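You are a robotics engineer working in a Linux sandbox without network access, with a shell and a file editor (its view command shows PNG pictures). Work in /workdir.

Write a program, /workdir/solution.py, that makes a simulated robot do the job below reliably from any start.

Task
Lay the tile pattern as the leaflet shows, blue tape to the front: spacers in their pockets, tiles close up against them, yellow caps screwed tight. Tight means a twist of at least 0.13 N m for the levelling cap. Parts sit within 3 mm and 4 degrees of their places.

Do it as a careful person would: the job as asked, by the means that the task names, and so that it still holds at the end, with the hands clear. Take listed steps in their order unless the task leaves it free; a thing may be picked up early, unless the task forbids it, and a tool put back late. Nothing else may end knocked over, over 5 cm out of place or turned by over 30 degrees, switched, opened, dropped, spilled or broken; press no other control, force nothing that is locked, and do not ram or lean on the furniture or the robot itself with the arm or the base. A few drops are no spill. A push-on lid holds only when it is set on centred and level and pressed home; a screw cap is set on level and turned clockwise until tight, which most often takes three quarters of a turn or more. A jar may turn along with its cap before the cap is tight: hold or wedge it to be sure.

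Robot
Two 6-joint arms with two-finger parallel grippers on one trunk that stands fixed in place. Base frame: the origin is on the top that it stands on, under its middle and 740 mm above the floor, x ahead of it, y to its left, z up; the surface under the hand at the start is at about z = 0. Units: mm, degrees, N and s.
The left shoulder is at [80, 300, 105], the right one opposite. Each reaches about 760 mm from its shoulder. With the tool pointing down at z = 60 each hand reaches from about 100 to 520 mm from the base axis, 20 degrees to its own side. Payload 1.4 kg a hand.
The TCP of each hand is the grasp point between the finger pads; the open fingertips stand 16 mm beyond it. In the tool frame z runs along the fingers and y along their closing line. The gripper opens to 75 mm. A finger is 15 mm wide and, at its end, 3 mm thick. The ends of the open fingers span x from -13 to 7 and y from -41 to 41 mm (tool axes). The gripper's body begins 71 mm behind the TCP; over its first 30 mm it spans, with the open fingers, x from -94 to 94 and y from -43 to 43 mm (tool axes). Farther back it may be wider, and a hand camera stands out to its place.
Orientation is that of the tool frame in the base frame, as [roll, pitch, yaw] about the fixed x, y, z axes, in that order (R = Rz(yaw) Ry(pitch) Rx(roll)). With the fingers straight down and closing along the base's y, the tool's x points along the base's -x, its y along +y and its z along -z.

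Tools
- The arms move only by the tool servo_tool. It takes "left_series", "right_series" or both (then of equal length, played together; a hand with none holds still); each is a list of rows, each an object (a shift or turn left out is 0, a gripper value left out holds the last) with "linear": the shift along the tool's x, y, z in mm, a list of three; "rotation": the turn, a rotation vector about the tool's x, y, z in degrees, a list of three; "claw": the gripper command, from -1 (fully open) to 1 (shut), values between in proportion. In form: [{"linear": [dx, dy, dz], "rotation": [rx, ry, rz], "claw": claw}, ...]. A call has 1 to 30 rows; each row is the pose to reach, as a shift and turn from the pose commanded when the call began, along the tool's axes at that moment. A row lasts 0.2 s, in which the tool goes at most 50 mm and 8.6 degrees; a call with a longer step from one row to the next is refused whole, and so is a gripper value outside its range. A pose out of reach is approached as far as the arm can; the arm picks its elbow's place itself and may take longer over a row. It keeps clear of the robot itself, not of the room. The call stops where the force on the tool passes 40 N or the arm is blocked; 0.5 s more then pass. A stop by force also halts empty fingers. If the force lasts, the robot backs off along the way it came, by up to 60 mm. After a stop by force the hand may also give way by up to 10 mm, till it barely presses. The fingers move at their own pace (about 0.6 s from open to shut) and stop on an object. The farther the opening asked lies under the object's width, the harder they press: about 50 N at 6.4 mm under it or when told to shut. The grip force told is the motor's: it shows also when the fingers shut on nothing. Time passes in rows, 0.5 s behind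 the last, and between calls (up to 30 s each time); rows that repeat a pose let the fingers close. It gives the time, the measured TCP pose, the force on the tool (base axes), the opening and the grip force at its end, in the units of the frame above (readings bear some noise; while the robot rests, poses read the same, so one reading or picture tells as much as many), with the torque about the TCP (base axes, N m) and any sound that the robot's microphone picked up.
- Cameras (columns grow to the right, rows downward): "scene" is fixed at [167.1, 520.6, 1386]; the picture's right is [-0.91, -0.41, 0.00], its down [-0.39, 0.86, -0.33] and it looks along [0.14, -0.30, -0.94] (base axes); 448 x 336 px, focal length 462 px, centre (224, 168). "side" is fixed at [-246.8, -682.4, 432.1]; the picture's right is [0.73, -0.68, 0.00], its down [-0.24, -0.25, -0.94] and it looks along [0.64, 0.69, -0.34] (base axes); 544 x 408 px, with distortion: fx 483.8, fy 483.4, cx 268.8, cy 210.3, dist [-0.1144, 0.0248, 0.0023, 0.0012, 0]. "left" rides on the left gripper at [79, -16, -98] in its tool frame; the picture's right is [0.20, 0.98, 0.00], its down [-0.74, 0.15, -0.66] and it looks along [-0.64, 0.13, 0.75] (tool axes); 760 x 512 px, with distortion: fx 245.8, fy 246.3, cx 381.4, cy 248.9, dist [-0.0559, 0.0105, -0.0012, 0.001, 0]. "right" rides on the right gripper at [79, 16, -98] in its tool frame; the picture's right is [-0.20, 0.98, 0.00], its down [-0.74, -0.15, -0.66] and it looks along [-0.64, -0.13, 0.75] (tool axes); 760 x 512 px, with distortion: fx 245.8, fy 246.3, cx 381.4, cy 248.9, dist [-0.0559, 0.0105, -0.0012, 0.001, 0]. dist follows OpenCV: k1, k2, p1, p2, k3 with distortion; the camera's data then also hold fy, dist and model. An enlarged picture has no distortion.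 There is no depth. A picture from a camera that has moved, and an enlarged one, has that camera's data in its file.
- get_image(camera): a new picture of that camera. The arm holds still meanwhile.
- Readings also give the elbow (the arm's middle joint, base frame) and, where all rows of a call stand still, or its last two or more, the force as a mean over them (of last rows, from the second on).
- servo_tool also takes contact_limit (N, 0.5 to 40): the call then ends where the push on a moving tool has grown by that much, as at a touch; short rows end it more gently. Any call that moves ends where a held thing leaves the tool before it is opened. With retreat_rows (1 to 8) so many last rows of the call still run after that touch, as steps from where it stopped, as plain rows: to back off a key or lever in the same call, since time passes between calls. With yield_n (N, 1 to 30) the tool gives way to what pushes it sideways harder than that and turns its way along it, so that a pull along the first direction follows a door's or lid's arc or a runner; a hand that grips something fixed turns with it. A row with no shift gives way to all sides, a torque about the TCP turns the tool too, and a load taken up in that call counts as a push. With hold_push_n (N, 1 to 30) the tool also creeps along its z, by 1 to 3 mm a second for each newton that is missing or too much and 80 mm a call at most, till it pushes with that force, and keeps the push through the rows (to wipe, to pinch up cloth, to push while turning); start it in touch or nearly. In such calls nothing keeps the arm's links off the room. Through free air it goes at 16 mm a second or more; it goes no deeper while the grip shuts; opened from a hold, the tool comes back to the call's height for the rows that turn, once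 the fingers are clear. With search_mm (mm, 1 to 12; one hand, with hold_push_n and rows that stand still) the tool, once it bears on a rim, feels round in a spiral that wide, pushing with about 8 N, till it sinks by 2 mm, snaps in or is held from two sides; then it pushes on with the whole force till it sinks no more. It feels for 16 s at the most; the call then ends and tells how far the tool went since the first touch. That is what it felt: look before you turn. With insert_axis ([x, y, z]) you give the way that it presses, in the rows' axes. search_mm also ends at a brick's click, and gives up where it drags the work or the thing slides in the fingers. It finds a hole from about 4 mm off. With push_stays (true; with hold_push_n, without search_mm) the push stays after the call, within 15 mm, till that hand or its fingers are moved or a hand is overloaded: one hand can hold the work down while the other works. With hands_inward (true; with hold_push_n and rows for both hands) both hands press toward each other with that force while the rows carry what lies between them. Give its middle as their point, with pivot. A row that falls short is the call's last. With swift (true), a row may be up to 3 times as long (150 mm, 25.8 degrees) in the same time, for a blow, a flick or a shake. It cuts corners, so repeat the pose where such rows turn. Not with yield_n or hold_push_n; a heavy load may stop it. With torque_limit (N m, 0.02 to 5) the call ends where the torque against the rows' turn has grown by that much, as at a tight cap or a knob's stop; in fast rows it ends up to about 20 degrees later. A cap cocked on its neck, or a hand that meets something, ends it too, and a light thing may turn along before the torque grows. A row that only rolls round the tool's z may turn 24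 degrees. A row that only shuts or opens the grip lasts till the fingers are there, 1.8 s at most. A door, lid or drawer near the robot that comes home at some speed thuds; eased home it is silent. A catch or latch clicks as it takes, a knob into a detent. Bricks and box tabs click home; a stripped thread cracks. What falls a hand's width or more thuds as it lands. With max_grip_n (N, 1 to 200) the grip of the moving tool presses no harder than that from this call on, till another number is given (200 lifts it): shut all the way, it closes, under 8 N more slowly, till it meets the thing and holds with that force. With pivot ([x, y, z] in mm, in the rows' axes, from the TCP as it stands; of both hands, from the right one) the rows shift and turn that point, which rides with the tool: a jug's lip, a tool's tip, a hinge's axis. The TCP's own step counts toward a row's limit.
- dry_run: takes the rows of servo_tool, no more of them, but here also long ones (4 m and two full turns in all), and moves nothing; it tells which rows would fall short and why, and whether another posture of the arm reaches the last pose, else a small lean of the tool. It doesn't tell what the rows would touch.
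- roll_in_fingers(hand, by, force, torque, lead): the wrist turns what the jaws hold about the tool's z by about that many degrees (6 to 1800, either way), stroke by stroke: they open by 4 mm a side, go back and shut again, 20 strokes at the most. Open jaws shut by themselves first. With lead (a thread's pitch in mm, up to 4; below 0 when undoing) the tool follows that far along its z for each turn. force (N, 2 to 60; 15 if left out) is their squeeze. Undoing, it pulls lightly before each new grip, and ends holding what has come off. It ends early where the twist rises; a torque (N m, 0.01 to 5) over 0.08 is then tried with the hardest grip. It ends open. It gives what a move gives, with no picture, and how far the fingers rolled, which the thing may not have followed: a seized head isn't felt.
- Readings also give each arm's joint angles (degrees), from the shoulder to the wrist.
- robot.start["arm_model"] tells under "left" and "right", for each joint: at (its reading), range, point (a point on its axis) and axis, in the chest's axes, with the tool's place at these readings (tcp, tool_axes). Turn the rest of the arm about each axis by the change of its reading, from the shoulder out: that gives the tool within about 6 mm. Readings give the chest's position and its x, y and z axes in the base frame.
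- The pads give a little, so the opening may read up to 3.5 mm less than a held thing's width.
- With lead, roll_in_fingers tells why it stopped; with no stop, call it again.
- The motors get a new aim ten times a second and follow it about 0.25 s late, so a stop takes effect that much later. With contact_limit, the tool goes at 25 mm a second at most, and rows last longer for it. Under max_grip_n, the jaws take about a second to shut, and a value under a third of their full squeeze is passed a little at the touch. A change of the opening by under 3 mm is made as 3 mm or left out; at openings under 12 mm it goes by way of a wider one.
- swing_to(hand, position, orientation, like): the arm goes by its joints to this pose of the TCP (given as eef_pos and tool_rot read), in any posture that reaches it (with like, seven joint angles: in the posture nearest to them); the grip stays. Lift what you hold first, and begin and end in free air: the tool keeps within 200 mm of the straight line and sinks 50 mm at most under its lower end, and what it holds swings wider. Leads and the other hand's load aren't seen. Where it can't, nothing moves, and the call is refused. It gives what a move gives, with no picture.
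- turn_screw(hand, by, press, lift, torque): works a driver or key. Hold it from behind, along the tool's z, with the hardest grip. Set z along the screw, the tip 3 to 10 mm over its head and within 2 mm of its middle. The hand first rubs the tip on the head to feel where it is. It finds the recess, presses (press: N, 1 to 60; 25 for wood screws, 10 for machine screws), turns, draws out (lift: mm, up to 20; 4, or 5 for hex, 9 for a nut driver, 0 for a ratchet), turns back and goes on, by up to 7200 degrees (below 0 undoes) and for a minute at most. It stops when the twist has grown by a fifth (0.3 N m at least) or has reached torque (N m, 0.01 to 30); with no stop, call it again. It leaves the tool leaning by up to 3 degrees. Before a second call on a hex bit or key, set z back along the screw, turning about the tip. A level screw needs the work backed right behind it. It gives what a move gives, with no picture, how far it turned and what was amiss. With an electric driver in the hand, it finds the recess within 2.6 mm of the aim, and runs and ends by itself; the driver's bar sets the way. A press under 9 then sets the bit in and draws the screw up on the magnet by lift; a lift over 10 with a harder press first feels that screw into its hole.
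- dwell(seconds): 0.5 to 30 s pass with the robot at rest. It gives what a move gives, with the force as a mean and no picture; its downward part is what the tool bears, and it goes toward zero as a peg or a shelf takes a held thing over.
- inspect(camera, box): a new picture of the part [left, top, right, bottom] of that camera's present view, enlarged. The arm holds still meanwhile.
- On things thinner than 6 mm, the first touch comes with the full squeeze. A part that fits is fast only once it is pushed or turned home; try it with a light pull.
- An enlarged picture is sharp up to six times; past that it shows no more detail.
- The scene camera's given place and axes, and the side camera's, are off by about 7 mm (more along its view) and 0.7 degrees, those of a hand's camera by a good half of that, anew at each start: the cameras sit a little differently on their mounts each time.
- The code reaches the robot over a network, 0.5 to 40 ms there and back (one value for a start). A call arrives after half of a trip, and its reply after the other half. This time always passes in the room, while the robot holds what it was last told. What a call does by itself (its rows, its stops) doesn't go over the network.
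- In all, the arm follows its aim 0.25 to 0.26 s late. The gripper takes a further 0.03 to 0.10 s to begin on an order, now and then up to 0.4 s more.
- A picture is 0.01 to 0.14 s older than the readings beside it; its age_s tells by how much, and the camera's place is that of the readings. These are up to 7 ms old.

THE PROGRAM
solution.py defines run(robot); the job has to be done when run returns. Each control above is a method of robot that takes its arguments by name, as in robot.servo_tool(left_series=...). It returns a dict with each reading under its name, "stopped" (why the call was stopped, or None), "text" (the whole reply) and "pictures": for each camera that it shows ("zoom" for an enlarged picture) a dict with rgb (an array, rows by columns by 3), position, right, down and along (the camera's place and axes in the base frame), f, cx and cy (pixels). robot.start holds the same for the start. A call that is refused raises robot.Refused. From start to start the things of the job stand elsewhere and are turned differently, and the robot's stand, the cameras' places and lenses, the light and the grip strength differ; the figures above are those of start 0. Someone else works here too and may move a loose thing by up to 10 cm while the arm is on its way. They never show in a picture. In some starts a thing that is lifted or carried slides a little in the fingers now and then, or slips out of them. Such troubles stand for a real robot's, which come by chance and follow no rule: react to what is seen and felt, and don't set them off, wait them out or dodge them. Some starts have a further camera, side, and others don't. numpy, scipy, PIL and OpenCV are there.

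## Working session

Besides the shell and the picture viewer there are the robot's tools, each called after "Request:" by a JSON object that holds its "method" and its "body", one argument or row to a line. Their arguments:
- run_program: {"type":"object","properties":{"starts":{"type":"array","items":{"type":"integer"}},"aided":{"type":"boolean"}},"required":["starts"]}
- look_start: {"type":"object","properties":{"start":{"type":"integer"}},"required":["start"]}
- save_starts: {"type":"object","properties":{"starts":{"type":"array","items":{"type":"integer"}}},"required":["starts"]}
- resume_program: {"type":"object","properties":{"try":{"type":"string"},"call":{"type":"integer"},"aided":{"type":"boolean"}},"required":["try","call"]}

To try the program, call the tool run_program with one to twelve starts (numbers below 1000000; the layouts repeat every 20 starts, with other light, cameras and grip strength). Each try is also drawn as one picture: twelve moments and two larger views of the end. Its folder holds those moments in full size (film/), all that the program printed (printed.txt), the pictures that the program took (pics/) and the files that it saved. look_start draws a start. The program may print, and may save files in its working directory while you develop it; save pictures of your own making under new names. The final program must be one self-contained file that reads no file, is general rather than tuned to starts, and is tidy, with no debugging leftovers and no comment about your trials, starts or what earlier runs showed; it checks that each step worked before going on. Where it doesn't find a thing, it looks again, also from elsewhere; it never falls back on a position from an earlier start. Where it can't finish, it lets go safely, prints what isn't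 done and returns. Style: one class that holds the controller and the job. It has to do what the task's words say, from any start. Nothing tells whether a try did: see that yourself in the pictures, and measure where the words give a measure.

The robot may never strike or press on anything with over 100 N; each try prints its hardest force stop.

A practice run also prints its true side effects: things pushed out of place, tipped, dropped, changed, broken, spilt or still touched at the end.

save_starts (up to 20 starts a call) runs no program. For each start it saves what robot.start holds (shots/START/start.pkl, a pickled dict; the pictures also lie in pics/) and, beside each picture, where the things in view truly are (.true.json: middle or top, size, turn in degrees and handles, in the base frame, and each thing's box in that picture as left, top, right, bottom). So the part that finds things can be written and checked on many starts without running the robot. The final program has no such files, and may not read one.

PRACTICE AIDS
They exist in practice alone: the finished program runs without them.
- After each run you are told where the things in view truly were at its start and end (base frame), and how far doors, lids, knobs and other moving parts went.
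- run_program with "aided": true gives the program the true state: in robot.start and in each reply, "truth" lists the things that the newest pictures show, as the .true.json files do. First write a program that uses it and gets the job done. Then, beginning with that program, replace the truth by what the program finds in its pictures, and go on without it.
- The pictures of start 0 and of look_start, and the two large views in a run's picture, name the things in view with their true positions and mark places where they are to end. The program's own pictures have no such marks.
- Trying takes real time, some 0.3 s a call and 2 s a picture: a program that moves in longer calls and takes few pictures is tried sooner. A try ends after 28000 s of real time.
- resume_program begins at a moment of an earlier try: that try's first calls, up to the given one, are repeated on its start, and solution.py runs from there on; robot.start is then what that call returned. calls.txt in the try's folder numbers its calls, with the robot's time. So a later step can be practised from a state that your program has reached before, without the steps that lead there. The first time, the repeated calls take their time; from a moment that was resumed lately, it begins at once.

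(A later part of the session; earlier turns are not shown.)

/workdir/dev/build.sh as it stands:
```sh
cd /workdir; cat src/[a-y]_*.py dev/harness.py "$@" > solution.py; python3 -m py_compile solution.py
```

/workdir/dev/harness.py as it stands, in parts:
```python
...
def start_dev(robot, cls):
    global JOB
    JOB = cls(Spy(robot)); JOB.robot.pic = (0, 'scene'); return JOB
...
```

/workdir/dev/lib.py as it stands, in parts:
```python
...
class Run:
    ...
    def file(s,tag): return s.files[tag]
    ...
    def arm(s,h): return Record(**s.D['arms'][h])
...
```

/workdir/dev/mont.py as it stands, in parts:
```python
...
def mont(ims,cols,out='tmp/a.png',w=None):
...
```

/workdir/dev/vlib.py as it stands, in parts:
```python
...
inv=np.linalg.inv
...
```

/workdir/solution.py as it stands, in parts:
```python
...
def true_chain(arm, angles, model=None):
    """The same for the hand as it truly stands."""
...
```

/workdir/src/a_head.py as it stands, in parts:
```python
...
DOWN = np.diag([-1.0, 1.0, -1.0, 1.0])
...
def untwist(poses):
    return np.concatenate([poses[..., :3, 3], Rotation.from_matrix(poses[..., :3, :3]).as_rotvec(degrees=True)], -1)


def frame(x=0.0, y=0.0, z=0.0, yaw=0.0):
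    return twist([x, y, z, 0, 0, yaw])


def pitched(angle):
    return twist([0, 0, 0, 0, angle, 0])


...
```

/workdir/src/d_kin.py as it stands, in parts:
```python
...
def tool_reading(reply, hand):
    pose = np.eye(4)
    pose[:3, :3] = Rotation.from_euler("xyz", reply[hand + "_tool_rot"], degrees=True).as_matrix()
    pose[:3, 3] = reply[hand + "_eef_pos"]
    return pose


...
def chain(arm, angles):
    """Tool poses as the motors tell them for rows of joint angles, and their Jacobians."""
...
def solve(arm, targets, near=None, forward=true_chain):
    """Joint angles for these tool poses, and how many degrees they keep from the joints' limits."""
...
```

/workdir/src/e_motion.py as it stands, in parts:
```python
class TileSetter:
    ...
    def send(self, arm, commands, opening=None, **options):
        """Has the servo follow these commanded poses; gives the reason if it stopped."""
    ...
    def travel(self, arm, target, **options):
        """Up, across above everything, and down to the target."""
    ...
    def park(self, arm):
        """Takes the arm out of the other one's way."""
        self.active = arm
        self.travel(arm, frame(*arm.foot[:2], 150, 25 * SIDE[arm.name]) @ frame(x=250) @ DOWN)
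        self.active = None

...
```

Request:
{"method": "run_program", "body": {
  "starts": [1,3,5,7,9,11,13,15],
  "aided": true
}}

```text
start 1: the program ran to its end; ended at 157 s after 96 calls; force stops 0; side effects: none; picture: runs/008_start1/film.png
truly, at the start (base frame, mm): backer board middle [344.0, -53.0, 23.0], turned 85.0 degrees; glazed tile middle [370.0, 325.0, 23.0], turned -90.0 degrees; glazed tile middle [265.0, 195.0, 23.0], turned -90.0 degrees; glazed tile middle [370.0, -315.0, 23.0], turned -90.0 degrees; glazed tile middle [475.0, 195.0, 23.0], turned -90.0 degrees; glazed tile middle [475.0, -315.0, 23.0], turned -90.0 degrees; glazed tile middle [265.0, 325.0, 23.0], turned -90.0 degrees; glazed tile middle [265.0, -315.0, 23.0], turned -90.0 degrees; glazed tile middle [370.0, 195.0, 23.0], turned -90.0 degrees; glazed tile middle [475.0, 325.0, 23.0], turned -90.0 degrees; levelling spacer middle [236.0, -401.0, 32.0], turned -32.0 degrees; levelling spacer middle [330.0, -410.0, 32.0], turned -90.0 degrees; levelling spacer middle [392.0, -397.0, 32.0], turned -136.0 degrees; levelling spacer middle [490.0, -410.0, 32.0], turned -90.0 degrees; levelling cap middle [250.0, -472.0, 24.0], turned -90.0 degrees; levelling cap middle [330.0, -472.0, 24.0], turned -90.0 degrees
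truly, at the end (base frame, mm): backer board middle [344.0, -53.0, 23.0], turned 85.0 degrees; glazed tile middle [370.0, 325.0, 23.0], turned -90.0 degrees; glazed tile middle [265.0, 195.0, 23.0], turned -90.0 degrees; glazed tile middle [370.0, -315.0, 23.0], turned -90.0 degrees; glazed tile middle [475.0, 195.0, 23.0], turned -90.0 degrees; glazed tile middle [475.0, -315.0, 23.0], turned -90.0 degrees; glazed tile middle [265.0, 325.0, 23.0], turned -90.0 degrees; glazed tile middle [265.0, -315.0, 23.0], turned -90.0 degrees; glazed tile middle [370.0, 195.0, 23.0], turned -90.0 degrees; glazed tile middle [475.0, 325.0, 23.0], turned -90.0 degrees; levelling spacer middle [236.0, -401.0, 32.0], turned -32.0 degrees; levelling spacer middle [330.0, -410.0, 32.0], turned -90.0 degrees; levelling spacer middle [392.0, -397.0, 32.0], turned -136.0 degrees; levelling spacer middle [490.0, -410.0, 32.0], turned -90.0 degrees; levelling cap middle [250.0, -472.0, 24.0], turned -90.0 degrees; levelling cap middle [330.0, -472.0, 24.0], turned -90.0 degrees
[19 38s] left 8 [-0.01 -0.1  -0.38  1.38 -1.55 -0.44] [334.63 -59.78  29.54] 84.46335269536226
[45 86s] right 8 [-0.42 -0.28  0.3   0.89  1.73  1.89] [341.7  -55.27  28.23] 85.54736971994359
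[96 157s] done

start 3: the program ran to its end; ended at 161 s after 105 calls; force stops 0; side effects: none; picture: runs/008_start3/film.png
truly, at the start (base frame, mm): backer board middle [357.0, 119.0, 23.0], turned -89.0 degrees; glazed tile middle [352.0, 504.0, 23.0], turned -89.0 degrees; glazed tile middle [249.0, 373.0, 23.0], turned -89.0 degrees; glazed tile middle [359.0, -136.0, 23.0], turned -89.0 degrees; glazed tile middle [459.0, 375.0, 23.0], turned -89.0 degrees; glazed tile middle [464.0, -135.0, 23.0], turned -89.0 degrees; glazed tile middle [247.0, 503.0, 23.0], turned -89.0 degrees; glazed tile middle [254.0, -137.0, 23.0], turned -89.0 degrees; glazed tile middle [354.0, 374.0, 23.0], turned -89.0 degrees; glazed tile middle [457.0, 505.0, 23.0], turned -89.0 degrees; levelling spacer middle [240.0, -232.0, 32.0], turned -89.0 degrees; levelling spacer middle [330.0, -243.0, 32.0], turned 172.0 degrees; levelling spacer middle [400.0, -230.0, 32.0], turned -89.0 degrees; levelling spacer middle [493.0, -235.0, 32.0], turned -23.0 degrees; levelling cap middle [229.0, -306.0, 24.0], turned 138.0 degrees; levelling cap middle [321.0, -293.0, 24.0], turned -89.0 degrees
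truly, at the end (base frame, mm): backer board middle [357.0, 119.0, 23.0], turned -89.0 degrees; glazed tile middle [352.0, 504.0, 23.0], turned -89.0 degrees; glazed tile middle [249.0, 373.0, 23.0], turned -89.0 degrees; glazed tile middle [359.0, -136.0, 23.0], turned -89.0 degrees; glazed tile middle [459.0, 375.0, 23.0], turned -89.0 degrees; glazed tile middle [464.0, -135.0, 23.0], turned -89.0 degrees; glazed tile middle [247.0, 503.0, 23.0], turned -89.0 degrees; glazed tile middle [254.0, -137.0, 23.0], turned -89.0 degrees; glazed tile middle [354.0, 374.0, 23.0], turned -89.0 degrees; glazed tile middle [457.0, 505.0, 23.0], turned -89.0 degrees; levelling spacer middle [240.0, -232.0, 32.0], turned -89.0 degrees; levelling spacer middle [330.0, -243.0, 32.0], turned 172.0 degrees; levelling spacer middle [400.0, -230.0, 32.0], turned -89.0 degrees; levelling spacer middle [493.0, -235.0, 32.0], turned -23.0 degrees; levelling cap middle [229.0, -306.0, 24.0], turned 138.0 degrees; levelling cap middle [321.0, -293.0, 24.0], turned -89.0 degrees
[19 36s] left 8 [-0.04 -1.29  0.04 -0.19 -1.1   1.05] [356.65 115.11  29.49] -89.94473113810906
[50 85s] right 8 [ 0.76 -0.94  1.16 -2.64  0.22 -2.29] [360.93 120.58  27.12] -88.79902424942061
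[105 161s] done

start 5: the program ran to its end; ended at 166 s after 105 calls; force stops 0; side effects: none; picture: runs/008_start5/film.png
truly, at the start (base frame, mm): backer board middle [370.0, 40.0, 23.0], turned -90.0 degrees; glazed tile middle [370.0, 425.0, 23.0], turned -90.0 degrees; glazed tile middle [265.0, 295.0, 23.0], turned -90.0 degrees; glazed tile middle [370.0, -215.0, 23.0], turned -90.0 degrees; glazed tile middle [475.0, 295.0, 23.0], turned -90.0 degrees; glazed tile middle [475.0, -215.0, 23.0], turned -90.0 degrees; glazed tile middle [265.0, 425.0, 23.0], turned -90.0 degrees; glazed tile middle [265.0, -215.0, 23.0], turned -90.0 degrees; glazed tile middle [370.0, 295.0, 23.0], turned -90.0 degrees; glazed tile middle [475.0, 425.0, 23.0], turned -90.0 degrees; levelling spacer middle [250.0, -310.0, 32.0], turned -90.0 degrees; levelling spacer middle [330.0, -310.0, 32.0], turned -90.0 degrees; levelling spacer middle [410.0, -310.0, 32.0], turned -90.0 degrees; levelling spacer middle [490.0, -310.0, 32.0], turned -90.0 degrees; levelling cap middle [235.0, -391.0, 24.0], turned -148.0 degrees; levelling cap middle [330.0, -372.0, 24.0], turned -90.0 degrees
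truly, at the end (base frame, mm): backer board middle [370.0, 40.0, 23.0], turned -90.0 degrees; glazed tile middle [370.0, 425.0, 23.0], turned -90.0 degrees; glazed tile middle [265.0, 295.0, 23.0], turned -90.0 degrees; glazed tile middle [370.0, -215.0, 23.0], turned -90.0 degrees; glazed tile middle [475.0, 295.0, 23.0], turned -90.0 degrees; glazed tile middle [475.0, -215.0, 23.0], turned -90.0 degrees; glazed tile middle [265.0, 425.0, 23.0], turned -90.0 degrees; glazed tile middle [265.0, -215.0, 23.0], turned -90.0 degrees; glazed tile middle [370.0, 295.0, 23.0], turned -90.0 degrees; glazed tile middle [475.0, 425.0, 23.0], turned -90.0 degrees; levelling spacer middle [250.0, -310.0, 32.0], turned -90.0 degrees; levelling spacer middle [330.0, -310.0, 32.0], turned -90.0 degrees; levelling spacer middle [410.0, -310.0, 32.0], turned -90.0 degrees; levelling spacer middle [490.0, -310.0, 32.0], turned -90.0 degrees; levelling cap middle [235.0, -391.0, 24.0], turned -148.0 degrees; levelling cap middle [330.0, -372.0, 24.0], turned -90.0 degrees
[24 37s] left 8 [-0.04 -1.65  0.95  0.86 -0.62 -1.36] [364.71  40.71  32.93] -90.33717042554501
[50 88s] right 8 [ 0.8   0.08 -1.27  0.2  -0.06 -6.41] [369.49  40.11  29.73] -89.56863726172874
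[105 166s] done

start 7: the program ran to its end; ended at 163 s after 105 calls; force stops 0; side effects: none; picture: runs/008_start7/film.png
truly, at the start (base frame, mm): backer board middle [370.0, 40.0, 23.0], turned -90.0 degrees; glazed tile middle [370.0, 425.0, 23.0], turned -90.0 degrees; glazed tile middle [265.0, 295.0, 23.0], turned -90.0 degrees; glazed tile middle [370.0, -215.0, 23.0], turned -90.0 degrees; glazed tile middle [475.0, 295.0, 23.0], turned -90.0 degrees; glazed tile middle [475.0, -215.0, 23.0], turned -90.0 degrees; glazed tile middle [265.0, 425.0, 23.0], turned -90.0 degrees; glazed tile middle [265.0, -215.0, 23.0], turned -90.0 degrees; glazed tile middle [370.0, 295.0, 23.0], turned -90.0 degrees; glazed tile middle [475.0, 425.0, 23.0], turned -90.0 degrees; levelling spacer middle [250.0, -310.0, 32.0], turned -90.0 degrees; levelling spacer middle [330.0, -310.0, 32.0], turned -90.0 degrees; levelling spacer middle [410.0, -310.0, 32.0], turned -90.0 degrees; levelling spacer middle [509.0, -315.0, 32.0], turned 74.0 degrees; levelling cap middle [250.0, -372.0, 24.0], turned -90.0 degrees; levelling cap middle [313.0, -371.0, 24.0], turned -135.0 degrees
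truly, at the end (base frame, mm): backer board middle [370.0, 40.0, 23.0], turned -90.0 degrees; glazed tile middle [370.0, 425.0, 23.0], turned -90.0 degrees; glazed tile middle [265.0, 295.0, 23.0], turned -90.0 degrees; glazed tile middle [370.0, -215.0, 23.0], turned -90.0 degrees; glazed tile middle [475.0, 295.0, 23.0], turned -90.0 degrees; glazed tile middle [475.0, -215.0, 23.0], turned -90.0 degrees; glazed tile middle [265.0, 425.0, 23.0], turned -90.0 degrees; glazed tile middle [265.0, -215.0, 23.0], turned -90.0 degrees; glazed tile middle [370.0, 295.0, 23.0], turned -90.0 degrees; glazed tile middle [475.0, 425.0, 23.0], turned -90.0 degrees; levelling spacer middle [250.0, -310.0, 32.0], turned -90.0 degrees; levelling spacer middle [330.0, -310.0, 32.0], turned -90.0 degrees; levelling spacer middle [410.0, -310.0, 32.0], turned -90.0 degrees; levelling spacer middle [509.0, -315.0, 32.0], turned 74.0 degrees; levelling cap middle [250.0, -372.0, 24.0], turned -90.0 degrees; levelling cap middle [313.0, -371.0, 24.0], turned -135.0 degrees
[24 38s] left 8 [ 0.04 -2.27  1.21 -0.46  0.15  0.32] [373.75  43.52  33.3 ] -89.45412707681436
[50 85s] right 8 [-0.76 -0.56  0.59  0.37 -1.84  4.75] [370.73  39.75  29.71] -90.15987007593421
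[105 163s] done

start 9: the program ran to its end; ended at 153 s after 96 calls; force stops 0; side effects: none; picture: runs/008_start9/film.png
truly, at the start (base frame, mm): backer board middle [320.0, -60.0, 23.0], turned -90.0 degrees; glazed tile middle [320.0, 325.0, 23.0], turned -90.0 degrees; glazed tile middle [215.0, 195.0, 23.0], turned -90.0 degrees; glazed tile middle [320.0, -315.0, 23.0], turned -90.0 degrees; glazed tile middle [425.0, 195.0, 23.0], turned -90.0 degrees; glazed tile middle [425.0, -315.0, 23.0], turned -90.0 degrees; glazed tile middle [215.0, 325.0, 23.0], turned -90.0 degrees; glazed tile middle [215.0, -315.0, 23.0], turned -90.0 degrees; glazed tile middle [320.0, 195.0, 23.0], turned -90.0 degrees; glazed tile middle [425.0, 325.0, 23.0], turned -90.0 degrees; levelling spacer middle [200.0, -410.0, 32.0], turned -90.0 degrees; levelling spacer middle [280.0, -410.0, 32.0], turned -90.0 degrees; levelling spacer middle [360.0, -410.0, 32.0], turned -90.0 degrees; levelling spacer middle [440.0, -410.0, 32.0], turned -90.0 degrees; levelling cap middle [200.0, -472.0, 24.0], turned -90.0 degrees; levelling cap middle [261.0, -468.0, 24.0], turned 85.0 degrees
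truly, at the end (base frame, mm): backer board middle [320.0, -60.0, 23.0], turned -90.0 degrees; glazed tile middle [320.0, 325.0, 23.0], turned -90.0 degrees; glazed tile middle [215.0, 195.0, 23.0], turned -90.0 degrees; glazed tile middle [320.0, -315.0, 23.0], turned -90.0 degrees; glazed tile middle [425.0, 195.0, 23.0], turned -90.0 degrees; glazed tile middle [425.0, -315.0, 23.0], turned -90.0 degrees; glazed tile middle [215.0, 325.0, 23.0], turned -90.0 degrees; glazed tile middle [215.0, -315.0, 23.0], turned -90.0 degrees; glazed tile middle [320.0, 195.0, 23.0], turned -90.0 degrees; glazed tile middle [425.0, 325.0, 23.0], turned -90.0 degrees; levelling spacer middle [200.0, -410.0, 32.0], turned -90.0 degrees; levelling spacer middle [280.0, -410.0, 32.0], turned -90.0 degrees; levelling spacer middle [360.0, -410.0, 32.0], turned -90.0 degrees; levelling spacer middle [440.0, -410.0, 32.0], turned -90.0 degrees; levelling cap middle [261.0, -468.0, 24.0], turned 85.0 degrees; levelling cap middle [375.0, -488.0, 24.0], turned -41.0 degrees
[19 37s] left 8 [ 0.06 -0.92 -0.09  3.58  1.32 -0.58] [309.57 -54.91  31.55] -89.32806330848686
[45 84s] right 8 [ 0.48  0.33 -0.19  1.83 -0.6  -4.51] [310.93 -57.04  28.82] -89.23805134686405
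[96 153s] done

start 11: the program ran to its end; ended at 135 s after 99 calls; force stops 0; side effects: tl tile20 is still touched; picture: runs/008_start11/film.png
truly, at the start (base frame, mm): backer board middle [296.0, 46.0, 23.0], turned -6.0 degrees; glazed tile middle [320.0, 475.0, 23.0], turned -90.0 degrees; glazed tile middle [215.0, 345.0, 23.0], turned -90.0 degrees; glazed tile middle [320.0, -165.0, 23.0], turned -90.0 degrees; glazed tile middle [425.0, 345.0, 23.0], turned -90.0 degrees; glazed tile middle [425.0, -165.0, 23.0], turned -90.0 degrees; glazed tile middle [215.0, 475.0, 23.0], turned -90.0 degrees; glazed tile middle [215.0, -165.0, 23.0], turned -90.0 degrees; glazed tile middle [320.0, 345.0, 23.0], turned -90.0 degrees; glazed tile middle [425.0, 475.0, 23.0], turned -90.0 degrees; levelling spacer middle [200.0, -260.0, 32.0], turned -90.0 degrees; levelling spacer middle [287.0, -268.0, 32.0], turned 8.0 degrees; levelling spacer middle [377.0, -256.0, 32.0], turned -177.0 degrees; levelling spacer middle [440.0, -260.0, 32.0], turned -90.0 degrees; levelling cap middle [200.0, -322.0, 24.0], turned -90.0 degrees; levelling cap middle [280.0, -322.0, 24.0], turned -90.0 degrees
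truly, at the end (base frame, mm): backer board middle [296.0, 46.0, 23.0], turned -6.0 degrees; glazed tile middle [320.0, 475.0, 23.0], turned -90.0 degrees; glazed tile middle [215.0, 345.0, 23.0], turned -90.0 degrees; glazed tile middle [320.0, -165.0, 23.0], turned -90.0 degrees; glazed tile middle [425.0, 345.0, 23.0], turned -90.0 degrees; glazed tile middle [425.0, -165.0, 23.0], turned -90.0 degrees; glazed tile middle [215.0, 475.0, 23.0], turned -90.0 degrees; glazed tile middle [230.0, -154.0, 23.0], turned -90.0 degrees; glazed tile middle [320.0, 345.0, 23.0], turned -90.0 degrees; glazed tile middle [425.0, 475.0, 23.0], turned -90.0 degrees; levelling spacer middle [200.0, -260.0, 32.0], turned -90.0 degrees; levelling spacer middle [287.0, -268.0, 32.0], turned 8.0 degrees; levelling spacer middle [377.0, -256.0, 32.0], turned -177.0 degrees; levelling spacer middle [440.0, -260.0, 32.0], turned -90.0 degrees; levelling cap middle [200.0, -322.0, 24.0], turned -90.0 degrees; levelling cap middle [280.0, -322.0, 24.0], turned -90.0 degrees
[19 37s] left 8 [-0.04 -0.34  0.02 -0.58 -0.43  2.03] [295.68  42.16  27.92] -6.548163528657676
[19 37s] no outlook [205.68 292.16  27.92]
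[44 82s] right 8 [-0.85  0.21  0.84  2.05  1.08 -2.07] [293.67  38.03  26.91] -7.059939050846341
[99 135s] done

start 13: the program ran to its end; ended at 154 s after 94 calls; force stops 0; side effects: none; picture: runs/008_start13/film.png
truly, at the start (base frame, mm): backer board middle [289.0, -45.0, 23.0], turned 10.0 degrees; glazed tile middle [320.0, 375.0, 23.0], turned -90.0 degrees; glazed tile middle [215.0, 245.0, 23.0], turned -90.0 degrees; glazed tile middle [320.0, -265.0, 23.0], turned -90.0 degrees; glazed tile middle [425.0, 245.0, 23.0], turned -90.0 degrees; glazed tile middle [425.0, -265.0, 23.0], turned -90.0 degrees; glazed tile middle [215.0, 375.0, 23.0], turned -90.0 degrees; glazed tile middle [215.0, -265.0, 23.0], turned -90.0 degrees; glazed tile middle [320.0, 245.0, 23.0], turned -90.0 degrees; glazed tile middle [425.0, 375.0, 23.0], turned -90.0 degrees; levelling spacer middle [200.0, -360.0, 32.0], turned -90.0 degrees; levelling spacer middle [280.0, -360.0, 32.0], turned -90.0 degrees; levelling spacer middle [360.0, -360.0, 32.0], turned -90.0 degrees; levelling spacer middle [454.0, -363.0, 32.0], turned 8.0 degrees; levelling cap middle [184.0, -429.0, 24.0], turned 152.0 degrees; levelling cap middle [280.0, -422.0, 24.0], turned -90.0 degrees
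truly, at the end (base frame, mm): backer board middle [289.0, -45.0, 23.0], turned 10.0 degrees; glazed tile middle [320.0, 375.0, 23.0], turned -90.0 degrees; glazed tile middle [215.0, 245.0, 23.0], turned -90.0 degrees; glazed tile middle [320.0, -265.0, 23.0], turned -90.0 degrees; glazed tile middle [425.0, 245.0, 23.0], turned -90.0 degrees; glazed tile middle [425.0, -265.0, 23.0], turned -90.0 degrees; glazed tile middle [215.0, 375.0, 23.0], turned -90.0 degrees; glazed tile middle [215.0, -265.0, 23.0], turned -90.0 degrees; glazed tile middle [320.0, 245.0, 23.0], turned -90.0 degrees; glazed tile middle [425.0, 375.0, 23.0], turned -90.0 degrees; levelling spacer middle [200.0, -360.0, 32.0], turned -90.0 degrees; levelling spacer middle [280.0, -360.0, 32.0], turned -90.0 degrees; levelling spacer middle [360.0, -360.0, 32.0], turned -90.0 degrees; levelling spacer middle [454.0, -363.0, 32.0], turned 8.0 degrees; levelling cap middle [184.0, -429.0, 24.0], turned 152.0 degrees; levelling cap middle [280.0, -422.0, 24.0], turned -90.0 degrees
[20 38s] left 8 [-0.   -1.38  0.38  2.95  3.27  0.75] [277.6  -38.33  29.6 ] 9.990930616665404
[26 50s] no outlook [187.6  361.67  29.6 ]
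[44 86s] right 8 [ 1.6  -0.82  0.01 -0.43  2.12 -2.14] [285.01 -39.    28.24] 11.042445502692052
[44 86s] no outlook [ 195.01 -289.     28.24]
[94 154s] done

start 15: the program ran to its end; ended at 160 s after 100 calls; force stops 1, the hardest at 40 N; side effects: none; picture: runs/008_start15/film.png
truly, at the start (base frame, mm): backer board middle [370.0, 90.0, 23.0], turned -90.0 degrees; glazed tile middle [370.0, 475.0, 23.0], turned -90.0 degrees; glazed tile middle [265.0, 345.0, 23.0], turned -90.0 degrees; glazed tile middle [370.0, -165.0, 23.0], turned -90.0 degrees; glazed tile middle [475.0, 345.0, 23.0], turned -90.0 degrees; glazed tile middle [475.0, -165.0, 23.0], turned -90.0 degrees; glazed tile middle [265.0, 475.0, 23.0], turned -90.0 degrees; glazed tile middle [265.0, -165.0, 23.0], turned -90.0 degrees; glazed tile middle [370.0, 345.0, 23.0], turned -90.0 degrees; glazed tile middle [475.0, 475.0, 23.0], turned -90.0 degrees; levelling spacer middle [266.0, -251.0, 32.0], turned -44.0 degrees; levelling spacer middle [330.0, -260.0, 32.0], turned -90.0 degrees; levelling spacer middle [410.0, -260.0, 32.0], turned -90.0 degrees; levelling spacer middle [490.0, -260.0, 32.0], turned -90.0 degrees; levelling cap middle [250.0, -322.0, 24.0], turned -90.0 degrees; levelling cap middle [330.0, -322.0, 24.0], turned -90.0 degrees
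truly, at the end (base frame, mm): backer board middle [370.0, 90.0, 23.0], turned -90.0 degrees; glazed tile middle [370.0, 475.0, 23.0], turned -90.0 degrees; glazed tile middle [265.0, 345.0, 23.0], turned -90.0 degrees; glazed tile middle [370.0, -165.0, 23.0], turned -90.0 degrees; glazed tile middle [475.0, 345.0, 23.0], turned -90.0 degrees; glazed tile middle [475.0, -165.0, 23.0], turned -90.0 degrees; glazed tile middle [265.0, 475.0, 23.0], turned -90.0 degrees; glazed tile middle [265.0, -165.0, 23.0], turned -90.0 degrees; glazed tile middle [370.0, 345.0, 23.0], turned -90.0 degrees; glazed tile middle [475.0, 475.0, 23.0], turned -90.0 degrees; levelling spacer middle [266.0, -251.0, 32.0], turned -44.0 degrees; levelling spacer middle [330.0, -260.0, 32.0], turned -90.0 degrees; levelling spacer middle [410.0, -260.0, 32.0], turned -90.0 degrees; levelling spacer middle [490.0, -260.0, 32.0], turned -90.0 degrees; levelling cap middle [330.0, -322.0, 24.0], turned -90.0 degrees; levelling cap middle [410.0, -322.0, 24.0], turned -90.0 degrees
[19 37s] left 8 [-0.02 -1.18  0.29  0.79  1.87 -0.33] [367.63  94.28  28.8 ] -89.73312051322584
   STOP 31 stopped in row 13 (right hand): the force on the tool passed its limit at 40 N (the readings are from after the stop); the commanded pose is now the measured one
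[45 83s] right 8 [ 2.7  -0.41  0.07 -3.45  1.74  0.  ] [374.48  99.84  25.9 ] -88.2239530020106
[100 160s] done
```

```bash
cd /workdir
cat > dev/t.py <<'E'
from lib import *
for r,n0,n1 in(('008_start15',27,33),('008_start11',52,80)):
  R=Run(r); a=R.arm('right')
  for e in R.log:
    if e['kind']=='follow' and n0<=e['n']<=n1:
        A=e['after']; H=true_chain(a,A['motors'][None])[0][0]; G=true_chain(a,e['goal'][None])[0][0]
        print(e['n'],e['by'],e['rows'],'at',H[:3,3],'goal',G[:3,3],'q',A['motors'],'sag',A['sag'])
  for e in R.log:
    if e['kind']=='call' and e['n']==31 and r.endswith('15'): print(e['r']['text'][:200],e['r']['right_ft_force'],e['r']['left_eef_pos'])
R=Run('008_start15'); R2=Run('008_start11')
mont([R.file(t) for t in R.views if 30<=t[0]<=33][:1]+[R2.file(t) for t in R2.views if 58<=t[0]<=80][:5],3,w=450)
E
python3 dev/t.py
```

```text
28 park 6 at [ 311.48 -397.    148.42] goal [ 308.73 -397.66  148.39] q [-24.95   6.47  93.29  80.64  87.6    0.05] sag [-0.21  0.24 -0.54  0.18  0.02 -0.22]
29 calibrate_arm 16 at [302.02  37.8  154.64] goal [306.68  35.63 154.67] q [52.32 34.15 52.45 85.4  89.06  0.41] sag [-0.    0.64 -1.09  0.47  0.56 -0.15]
31 calibrate_arm 24 at [343.36  75.62  45.89] goal [370.77  89.66 141.64] q [ 52.05  43.51  62.01  64.25  87.95 -14.41] sag [-0.    0.64 -1.09  0.47  0.56 -0.15]
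33 calibrate_arm 8 at [331.02  11.11  97.33] goal [327.46  11.74  98.84] q [ 48.52  41.25  54.65  85.65  87.59 -20.65] sag [ 0.06 -0.41  0.23 -0.11 -0.11 -0.13]
t: 58.6
left_eef_pos: [294.4, 401.3, 145.0]
left_tool_rot: [-177.6, -0.5, -155.0]
left_ft_force: [0.0, -0.5, -1.0]
left_ft_torque: [0.01, 0.0, 0.0]
left_gripper_width: 74.9
left_grip_force: 0.0
left_j [0.5, -0.3, 2.5] [294.4, 401.3, 145.0]
53 run 10 at [ 200.36 -266.7    85.96] goal [ 202.02 -266.14   86.91] q [ 11.03 -17.55 128.27  67.65  89.12  12.22] sag [-0.2  -0.05 -0.46 -0.07 -0.12 -0.59]
55 run 14 at [ 195.27 -255.2    90.2 ] goal [ 193.7  -256.63   89.5 ] q [ 17.85 -32.35 134.35  68.15  74.95 -60.87] sag [-0.17  0.17 -0.4   0.2   0.15  0.02]
58 run 23 at [ 171.8  -271.21   95.8 ] goal [ 195.41 -275.45   88.3 ] q [ 12.53 -31.15 132.85  71.14  81.42 -21.2 ] sag [-4.    2.06  0.35  0.54  4.    4.  ]
60 run 7 at [ 241.72 -259.64   71.99] goal [ 200.88 -328.13   70.91] q [ 25.95 -17.57 131.39  62.15  88.78 -70.45] sag [-4.    2.3   0.63  2.06  4.    4.  ]
62 run 10 at [ 204.45 -246.13   82.2 ] goal [ 192.56 -318.62   73.5 ] q [  35.    -35.75  138.95   71.45   88.35 -114.96] sag [-4.    4.   -0.73  1.78 -4.    4.  ]
65 run 29 at [ 210.59 -197.96   58.59] goal [ 194.27 -337.44   72.3 ] q [ 36.44 -14.99 131.87  53.97  89.01  -3.61] sag [-4.   -4.    3.84  4.    2.12  4.  ]
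67 run 13 at [ 166.18 -230.2    53.28] goal [ 218.78 -171.44   61.91] q [ 48.01 -35.05 144.45  60.69  87.75 -48.57] sag [-4.    4.   -4.    2.29  3.04  4.  ]
69 run 11 at [ 165.99 -229.84   53.47] goal [ 210.45 -161.92   64.5 ] q [ 48.11 -35.05 144.4   60.73  87.69 -48.57] sag [-4.  4. -4. -4. -4.  4.]
72 run 30 at [ 155.22 -225.21   52.14] goal [ 212.16 -180.74   63.3 ] q [ 50.41 -34.85 144.45  60.05  88.15 -34.55] sag [-4.    4.   -4.    0.34  4.    4.  ]
75 run 16 at [ 181.84 -172.06   37.3 ] goal [289.76 -10.11  62.06] q [  56.87  -30.65  146.95   54.09   84.54 -105.11] sag [-4.    4.   -4.   -3.89 -0.36  4.  ]
76 run 17 at [ 187.95 -174.41   37.11] goal [290.31 -11.03  61.14] q [  51.55  -31.55  147.46   54.57   82.25 -115.96] sag [-3.35  4.   -4.   -4.   -2.45  4.  ]
78 run 17 at [ 187.85 -174.45   36.73] goal [287.82  -8.86  62.88] q [  51.53  -31.55  147.55   54.5    82.22 -116.04] sag [-2.16  4.   -4.   -4.   -4.    4.  ]
80 run 17 at [ 187.91 -174.14   36.64] goal [290.18  -9.19  62.15] q [  51.98  -31.45  147.55   54.41   82.61 -115.86] sag [-1.74  4.   -4.   -4.   -4.    4.  ]
```

View /workdir/tmp/a.png

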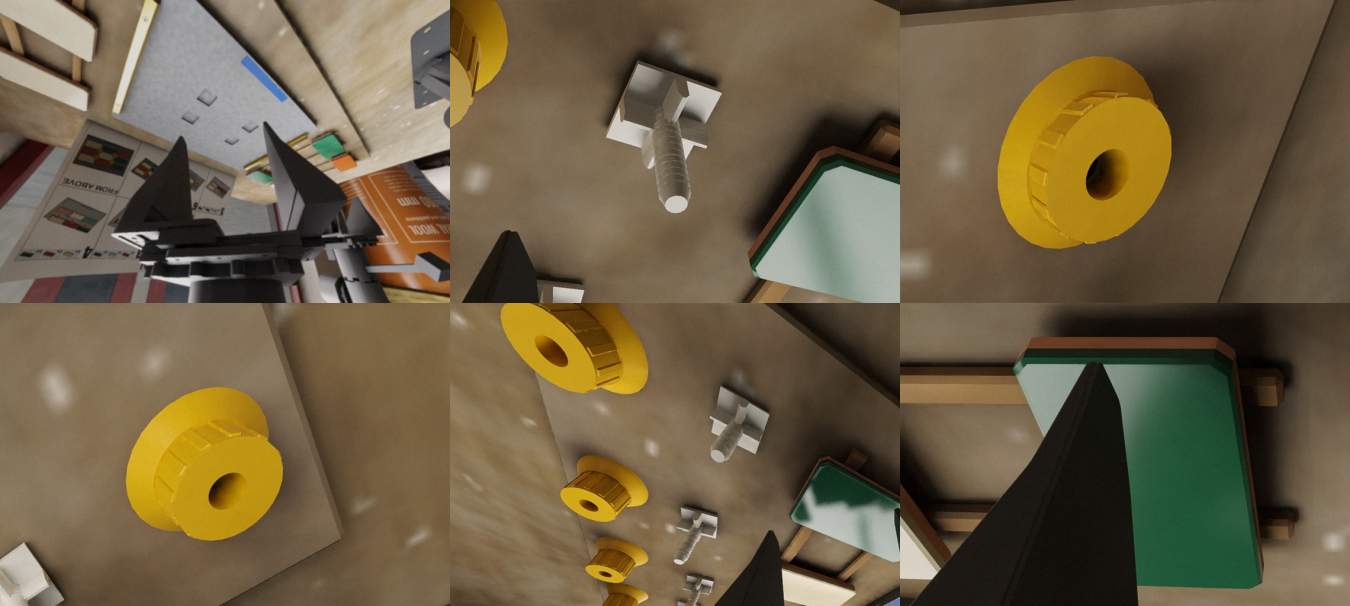

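```bash
cd /workdir; cat > dev/t.py <<'E'
from lib import *
R=Run('008_start11')
for e in R.log:
    if e['kind']=='call' and e['n'] in(55,57,58,60,62):
        t=e['r']['text']; print(e['n'],len(e['k']['right_series']),[l for l in t.split('\n') if not l.startswith(('left','right','chest','t:','truth'))],e['r']['right_joint angles'],e['r']['right_ft_force'])
a=R.arm('right')
for e in R.log:
    if e['kind']=='follow' and e['n'] in(55,58,60): print(e['goal'])
# fine-move statistics
E1=[];rows=[]
for d in sorted(glob.glob('runs/008_*')):
    if d.endswith('11'): continue
    R=Run(d); a=R.arm('right'); L=[]; fol=None
    for e in R.log:
        if e['kind']=='follow': fol=e
        if e['kind']=='view' and e['note']=='small': v=e
        if e['kind']=='fit' and e['by']=='run':
            true=v['board']@inv(e['fit']['pose'])@v['pose']@inv(v['arm']['camera'])
            q=solve(a,true[None],v['arm']['motors'])[0][0]; qc=solve(a,v['arm']['command'][None],v['arm']['motors'],chain)[0][0]
            L.append((q,v['arm']['motors'],qc,v['arm']['drive'],fol['goal'],fol['before']['motors'],fol['before']['drive'],np.r_[true[:3,3]-v['goal'][:3,3],(v['pose']@inv(v['arm']['camera']))[:3,3]-v['goal'][:3,3]]))
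    L=np.array(L); rows.append(L)
    print(d[-7:],'true err sd',L[:,7,:3].std(0),'believed err sd',L[:,7,3:].std(0),'true-believed',(L[:,7,:3]-L[:,7,3:]).std(0))
for j in range(6):
    out=[]
    for L in rows:
        y=L[:,1,j]-L[:,0,j]; M=np.c_[L[:,3,j],np.ones(len(L))]; c=np.linalg.lstsq(M,y,rcond=None)[0]; y2=L[:,2,j]-L[:,1,j]; c2=np.linalg.lstsq(M,y2,rcond=None)[0]
        out.append((c[0],np.std(y-M@c),c2[0],np.std(y2-M@c2)))
    out=np.array(out); print('j',j+1,'backlash',out[:,0],'res %.2f'%out[:,1].mean(),'friction',out[:,2],'res %.2f'%out[:,3].mean())
L=rows[2]
for j in(0,1): print('joint',j+1,'\n wanted',(L[:,4,j]-L[:,5,j]),'\n cmd   ',np.r_[0,np.diff(L[:,2,j])],'\n motor ',L[:,1,j]-L[:,5,j],'\n link  ',np.r_[0,np.diff(L[:,0,j])],'\n c-m   ',L[:,2,j]-L[:,1,j])
E
python3 dev/t.py
```

```text
55 18 [] [17.8, -32.4, 0.0, 134.4, 68.1, 74.9, -60.9] [0.9, -0.5, 1.2]
57 30 [] [12.5, -31.2, 0.0, 132.9, 71.1, 81.4, -21.2] [-0.2, -0.1, 0.6]
58 2 [] [12.5, -31.2, 0.0, 132.9, 71.1, 81.4, -21.2] [-0.2, 0.8, 0.1]
60 21 [] [25.9, -17.6, 0.0, 131.4, 62.1, 88.8, -70.5] [1.5, 0.0, 1.0]
62 22 [] [35.0, -35.8, 0.0, 139.0, 71.4, 88.3, -115.0] [0.2, 0.1, 0.4]
[ 17.78 -32.08 134.36  68.47  75.27 -60.2 ]
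[  2.57 -29.32 133.55  71.52  96.41  73.66]
[ -8.09 -17.39 131.62  63.72  89.05  -6.8 ]
_start1 true err sd [2.64 0.84 3.4 ] believed err sd [2.75 0.98 3.21] true-believed [0.2  0.43 0.27]
start13 true err sd [3.35 2.34 3.66] believed err sd [3.04 2.43 3.46] true-believed [0.46 0.3  0.31]
start15 true err sd [1.95 3.   4.53] believed err sd [1.94 2.9  4.31] true-believed [0.22 0.26 0.3 ]
_start3 true err sd [1.48 1.19 3.71] believed err sd [1.5  1.27 3.66] true-believed [0.35 0.28 0.33]
_start5 true err sd [1.16 2.54 3.14] believed err sd [1.03 2.64 3.05] true-believed [0.5  0.14 0.34]
_start7 true err sd [1.7  1.96 2.26] believed err sd [1.73 2.09 2.04] true-believed [0.33 0.32 0.4 ]
_start9 true err sd [1.58 1.51 2.37] believed err sd [1.52 1.29 2.21] true-believed [0.26 0.31 0.26]
j 1 backlash [0.18 0.1  0.14 0.14 0.16 0.18 0.18] res 0.05 friction [0.15 0.21 0.12 0.25 0.16 0.16 0.19] res 0.11
j 2 backlash [0.04 0.03 0.06 0.08 0.08 0.04 0.03] res 0.05 friction [0.32 0.21 0.39 0.44 0.41 0.47 0.29] res 0.16
j 3 backlash [-0.02  0.01 -0.05  0.04 -0.04  0.03  0.  ] res 0.05 friction [0.17 0.22 0.   0.3  0.13 0.23 0.33] res 0.22
j 4 backlash [-0.    0.01  0.01 -0.01 -0.01  0.04 -0.  ] res 0.05 friction [0.09 0.22 0.08 0.22 0.15 0.07 0.19] res 0.18
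j 5 backlash [0.07 0.01 0.06 0.03 0.05 0.08 0.08] res 0.05 friction [0.17 0.23 0.23 0.25 0.21 0.15 0.22] res 0.11
j 6 backlash [0.05 0.03 0.03 0.01 0.06 0.04 0.03] res 0.04 friction [0.17 0.15 0.16 0.21 0.17 0.18 0.23] res 0.13
joint 1 
 wanted [-0.38  0.83 -0.46  0.04  0.11  0.66 -0.89  0.57 -0.72  0.38 -0.24  0.17] 
 cmd    [ 0.    1.45 -1.08 -0.08  0.    1.28 -1.51  1.19 -1.34  1.   -0.86  0.79] 
 motor  [-0.8   1.04 -0.59 -0.3  -0.02  1.35 -1.31  1.01 -1.14  0.63 -0.38  0.36] 
 link   [ 0.    0.87 -0.43 -0.19 -0.09  1.08 -1.01  0.69 -0.86  0.32 -0.05  0.04] 
 c-m    [-0.01  0.39 -0.09  0.13  0.15  0.07 -0.13  0.05 -0.16  0.21 -0.27  0.15]
joint 2 
 wanted [ 0.19  0.02  0.24 -0.18 -0.42  0.42 -0.35 -0.01  0.24  0.43 -0.77  0.35] 
 cmd    [ 0.    0.07  0.29 -1.03 -0.47  1.26 -1.2  -0.06  1.09  0.48 -1.62  1.19] 
 motor  [ 0.16  0.18  0.75 -0.5  -0.66  0.47 -0.26 -0.1   0.38  0.69 -0.97  0.23] 
 link   [ 0.    0.31  0.63 -0.27 -0.77  0.39 -0.15 -0.08  0.2   0.62 -0.87  0.25] 
 c-m    [ 0.45  0.34 -0.13 -0.65 -0.46  0.33 -0.61 -0.56  0.15 -0.06 -0.71  0.25]
```

```bash
cd /workdir; cat > dev/t.py <<'E'
from lib import *
R=Run('008_start11')
for e in R.log:
    if e['kind']=='call' and e['n'] in(57,60): print(e['n'],repr(e['r']['text'][-330:]),[k for k in e['r'] if not k.startswith(('left','right'))])
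E
python3 dev/t.py
cat > dev/e5.py <<'E'
def run(robot):
    j=start_dev(robot,Dev); a=j.arms['right']; j.board=frame(370,0,24); j.park(j.arms['left'])
    T=frame(350,-20,110,60)@pitched(-12)@DOWN; j.travel(a,T); qc=solve(a,a.command[None],a.motors,chain)[0][0]; out=[]
    def go(tag,seq):
        nonlocal qc
        seq=qc+np.array(seq,float); qc=seq[-1]; j.send(a,chain(a,seq)[0]); out.append((tag,qc.copy(),a.motors.copy(),np.array(j.reply['right_ft_force'])))
    E=np.eye(6)
    for i in range(4): go('null',[0*E[0]])
    for k in(1,2,0):
        for s in[1]*12+[-1]*16+[1]*4: go('ramp%d'%k,[s*.1*E[k]])
    for n in(1,6):
        for s in(1,1,-1,-1,-1,1)*2: go('step%d'%n,[s*1.2*np.array([1,1,-1,1,1,1])*(i+1)/n for i in range(n)])
    for s in(1,1,-1,-1,-1,1)*2:
        go('dither',[(s*.6+d)*np.array([1,1,-1,1,1,1]) for d in(.9,-.75,.6,-.5,.4,-.3,.2,0)])
    for s in(1,1,-1,-1,-1,1)*2: go('hold',[s*1.2*np.array([1,1,-1,1,1,1])]*6)
    pickle.dump(out,open('out.pkl','wb'))
    Ts=[frame(60+r,-300,z,hd)@pitched(-ln)@DOWN for r,z,hd,ln in((200,60,0,15),(160,60,0,15),(200,60,0,15),(130,60,0,0),(130,60,60,0),(130,60,100,0),(700,60,0,0))]
    rows=[{'linear':s[:3].tolist(),'rotation':s[3:].tolist()} for s in untwist(inv(a.command)@np.array(Ts))]
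    r=robot.dry_run(right_series=rows); print({k:v for k,v in r.items() if k!='pictures'})
E
sh dev/build.sh dev/e5.py
```

```text
57 " [-54.1, -324.9, 331.0]\nright hand out of reach, approached as far as the arm can: row 11 (row 11: the arm would meet the robot's body; short by 2.0 mm and 6.0 degrees)\nright joints allow a turn about the tool's z of: [0.0, -70.0]\nchest position: [-0.0, -0.1, 104.8]\nchest axes: [[1.0, 0.0, 0.0], [0.0, 1.0, 0.0], [0.0, 0.0, 1.0]]" ['stopped', 'text', 't', 'chest position', 'chest axes']
60 " [0.01, 0.09, 0.07]\nright_gripper_width: 75.0\nright_grip_force: 0.1\nright_joint angles: [25.9, -17.6, 0.0, 131.4, 62.1, 88.8, -70.5]\nright_elbow: [6.0, -326.0, 357.0]\nright joints allow a turn about the tool's z of: [210.0, -40.0]\nchest position: [-0.0, -0.1, 104.8]\nchest axes: [[1.0, 0.0, 0.0], [0.0, 1.0, 0.0], [0.0, 0.0, 1.0]]" ['stopped', 'text', 't', 'chest position', 'chest axes']
```

Request:
{"method": "run_program", "body": {
  "starts": [5]
}}

```text
start 5: the program ran to its end; ended at 153 s after 151 calls; force stops 0; side effects: none; picture: runs/009_start5/film.png
truly, at the start (base frame, mm): backer board middle [370.0, 40.0, 23.0], turned -90.0 degrees; glazed tile middle [370.0, 425.0, 23.0], turned -90.0 degrees; glazed tile middle [265.0, 295.0, 23.0], turned -90.0 degrees; glazed tile middle [370.0, -215.0, 23.0], turned -90.0 degrees; glazed tile middle [475.0, 295.0, 23.0], turned -90.0 degrees; glazed tile middle [475.0, -215.0, 23.0], turned -90.0 degrees; glazed tile middle [265.0, 425.0, 23.0], turned -90.0 degrees; glazed tile middle [265.0, -215.0, 23.0], turned -90.0 degrees; glazed tile middle [370.0, 295.0, 23.0], turned -90.0 degrees; glazed tile middle [475.0, 425.0, 23.0], turned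 -90.0 degrees; levelling spacer middle [250.0, -310.0, 32.0], turned -90.0 degrees; levelling spacer middle [330.0, -310.0, 32.0], turned -90.0 degrees; levelling spacer middle [410.0, -310.0, 32.0], turned -90.0 degrees; levelling spacer middle [490.0, -310.0, 32.0], turned -90.0 degrees; levelling cap middle [235.0, -391.0, 24.0], turned -148.0 degrees; levelling cap middle [330.0, -372.0, 24.0], turned -90.0 degrees
truly, at the end (base frame, mm): backer board middle [370.0, 40.0, 23.0], turned -90.0 degrees; glazed tile middle [370.0, 425.0, 23.0], turned -90.0 degrees; glazed tile middle [265.0, 295.0, 23.0], turned -90.0 degrees; glazed tile middle [370.0, -215.0, 23.0], turned -90.0 degrees; glazed tile middle [475.0, 295.0, 23.0], turned -90.0 degrees; glazed tile middle [475.0, -215.0, 23.0], turned -90.0 degrees; glazed tile middle [265.0, 425.0, 23.0], turned -90.0 degrees; glazed tile middle [265.0, -215.0, 23.0], turned -90.0 degrees; glazed tile middle [370.0, 295.0, 23.0], turned -90.0 degrees; glazed tile middle [475.0, 425.0, 23.0], turned -90.0 degrees; levelling spacer middle [250.0, -310.0, 32.0], turned -90.0 degrees; levelling spacer middle [330.0, -310.0, 32.0], turned -90.0 degrees; levelling spacer middle [439.0, -319.0, 32.0], turned -93.0 degrees; levelling spacer middle [490.0, -310.0, 32.0], turned -90.0 degrees; levelling cap middle [235.0, -391.0, 24.0], turned -148.0 degrees; levelling cap middle [330.0, -372.0, 24.0], turned -90.0 degrees
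{'stopped': None, 'text': "right hand would fall short: row 2, 4, 5, 6, 7 (row 2: the arm would meet the robot's body; short by 22.0 mm and 0.0 degrees; no clear posture reaches the last pose from here)", 'right hand would fall short': "row 2, 4, 5, 6, 7 (row 2: the arm would meet the robot's body; short by 22.0 mm and 0.0 degrees; no clear posture reaches the last pose from here)"}
```

```bash
cd /workdir; cat > dev/t.py <<'E'
from lib import *
O=pickle.load(open('runs/009_start5/out.pkl','rb'))
def get(t): return np.array([o[1] for o in O if o[0]==t]),np.array([o[2] for o in O if o[0]==t])
c,m=get('null'); print('null',(m-m[0])[-1],(c-m)[-1])
for k in(1,2,0):
    c,m=get('ramp%d'%k); print('ramp',k,'motor',np.round((m-m[0])[:,k]*100).astype(int),'\n   c-m',np.round((c-m)[:,k]*100).astype(int),'\n   others sd of step',np.diff(m,axis=0).std(0))
sg=np.array((1,1,-1,-1,-1,1)*2)[:,None]*np.array([1,1,-1,1,1,1])
for t in('step1','step6','dither','hold'):
    c,m=get(t); e=c-m; d=(e*sg).mean(0); print(t,'fric',d,'mean',e.mean(0),'res',(e-sg*d).std(0))
    if t in('step6',): print(np.round(e.T[:4]*100).astype(int))
E
python3 dev/t.py
```

```text
null [ 0.    0.    0.   -0.04  0.    0.  ] [ 0.06  0.71 -0.92  0.32 -0.01 -0.24]
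ramp 1 motor [  0  60  69  70  70  75  76  76  97 140 140 170 167 154 161 163 170 164 150 150 132 141 140 140 137  70  61  61  61  61  64  64] 
   c-m [ 81  31  32  41  51  56  65  75  64  31  41  21  14  17  -1 -12 -29 -33 -29 -39 -31 -50 -59 -69 -76 -19 -20 -30 -20 -10  -3   7] 
   others sd of step [0.06 0.2  0.2  0.16 0.06 0.06]
ramp 2 motor [  0   0  -9  18  20  32  34  28  70  65  80  88  85  85  57   4  10  14   0  30  -8 -10 -50 -50 -87 -89 -80 -78 -70 -70 -40 -50] 
   c-m [-36 -26  -7 -24 -16 -19 -10   6 -26 -11 -16 -14 -21 -31 -13  30  14   0   4 -36  -8 -16  14   4  30  23   4  -8  -6   4 -16   4] 
   others sd of step [0.09 0.06 0.21 0.13 0.05 0.05]
ramp 0 motor [  0   7   9  27  27  40  60  58  70  70  86 104 100  91  82  70  69  65  67  54  40  29  19   3 -11 -10 -20 -30 -30 -21 -20 -10] 
   c-m [ -4   0   8  -1   9   6  -3   9   6  16  11   3  -4  -4  -5  -4 -13 -19 -30 -27 -23 -22 -22 -17 -12 -24 -24 -24 -14 -12  -4  -4] 
   others sd of step [0.1  0.04 0.05 0.05 0.04 0.09]
step1 fric [0.13 0.45 0.25 0.28 0.23 0.21] mean [-0.04  0.06 -0.23  0.14  0.    0.1 ] res [0.07 0.08 0.18 0.14 0.17 0.09]
step6 fric [0.15 0.41 0.21 0.27 0.3  0.26] mean [-0.04 -0.07 -0.07  0.04  0.05  0.04] res [0.1  0.14 0.22 0.18 0.15 0.16]
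[[  4  -4 -34 -17 -14  26  18  -2 -14 -10 -24  21]
 [ 15  55 -30 -39 -49  37  44  13 -63 -62 -43  44]
 [  2 -56 -25   4  34 -33 -36  -2  41  28   4 -46]
 [ 14  57   8  -2 -42  18  46  13 -42 -27 -32  38]]
dither fric [-0.01 -0.   -0.05 -0.02 -0.02 -0.01] mean [-0.09  0.07 -0.29  0.16 -0.05 -0.11] res [0.06 0.11 0.13 0.08 0.07 0.09]
hold fric [0.15 0.47 0.25 0.31 0.29 0.26] mean [-0.12  0.09 -0.3   0.19 -0.02 -0.02] res [0.06 0.15 0.2  0.17 0.14 0.14]
```

```bash
cd /workdir
cat > dev/e5.py <<'E'
def run(robot):
    j=start_dev(robot,Dev); a=j.arms['right']; j.board=frame(370,0,24); j.park(j.arms['left'])
    T=frame(350,-20,150,60)@pitched(-20)@DOWN; j.travel(a,T); out=[]
    def go(tag,shifts,**k):
        j.send(a,[frame(*s)@a.command for s in shifts],**k); out.append((tag,a.command.copy(),tool_reading(j.reply,'right'),a.motors.copy()))
    for d in(.04,.1,.25,.5,1,2):
        go('pre',[(0,0,6),(0,0,3),(0,0,0)])
        for i in range(10): go('z%g'%d,[(0,0,-d)])
    go('pre',[(0,0,30),(0,0,20)])
    for i in range(10): go('slow',[(0,0,-.2*(k+1)) for k in range(10)])
    go('pre',[(0,0,30),(0,0,20)])
    for i in range(8): go('cl',[(0,0,-2)],contact_limit=20)
    go('pre',[(0,0,30),(0,0,20)])
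    for i in range(10): go('updown',[(0,0,8),(0,0,8),(0,0,4),(0,0,0)])
    for i in range(5): go('claw',[(0,0,0)],opening=(40,75)[i%2])
    pickle.dump(out,open('out.pkl','wb'))
E
sh dev/build.sh dev/e5.py; cat > dev/t.py <<'E'
from lib import *
O=pickle.load(open(sorted(glob.glob('runs/010_*'))[0]+'/out.pkl','rb'))
for t in dict.fromkeys(o[0] for o in O):
    if t=='pre': continue
    L=[o for o in O if o[0]==t]; e=np.array([o[2][:3,3]-o[1][:3,3] for o in L]); r=np.array([untwist(inv(o[1])@o[2])[3:] for o in L])
    print(t,'mean',e.mean(0),'sd',e.std(0),'rot sd',r.std(0),'\n    z',e[:,2].round(1),'x',e[:,0].round(1))
E
```

```text
(no output)
```

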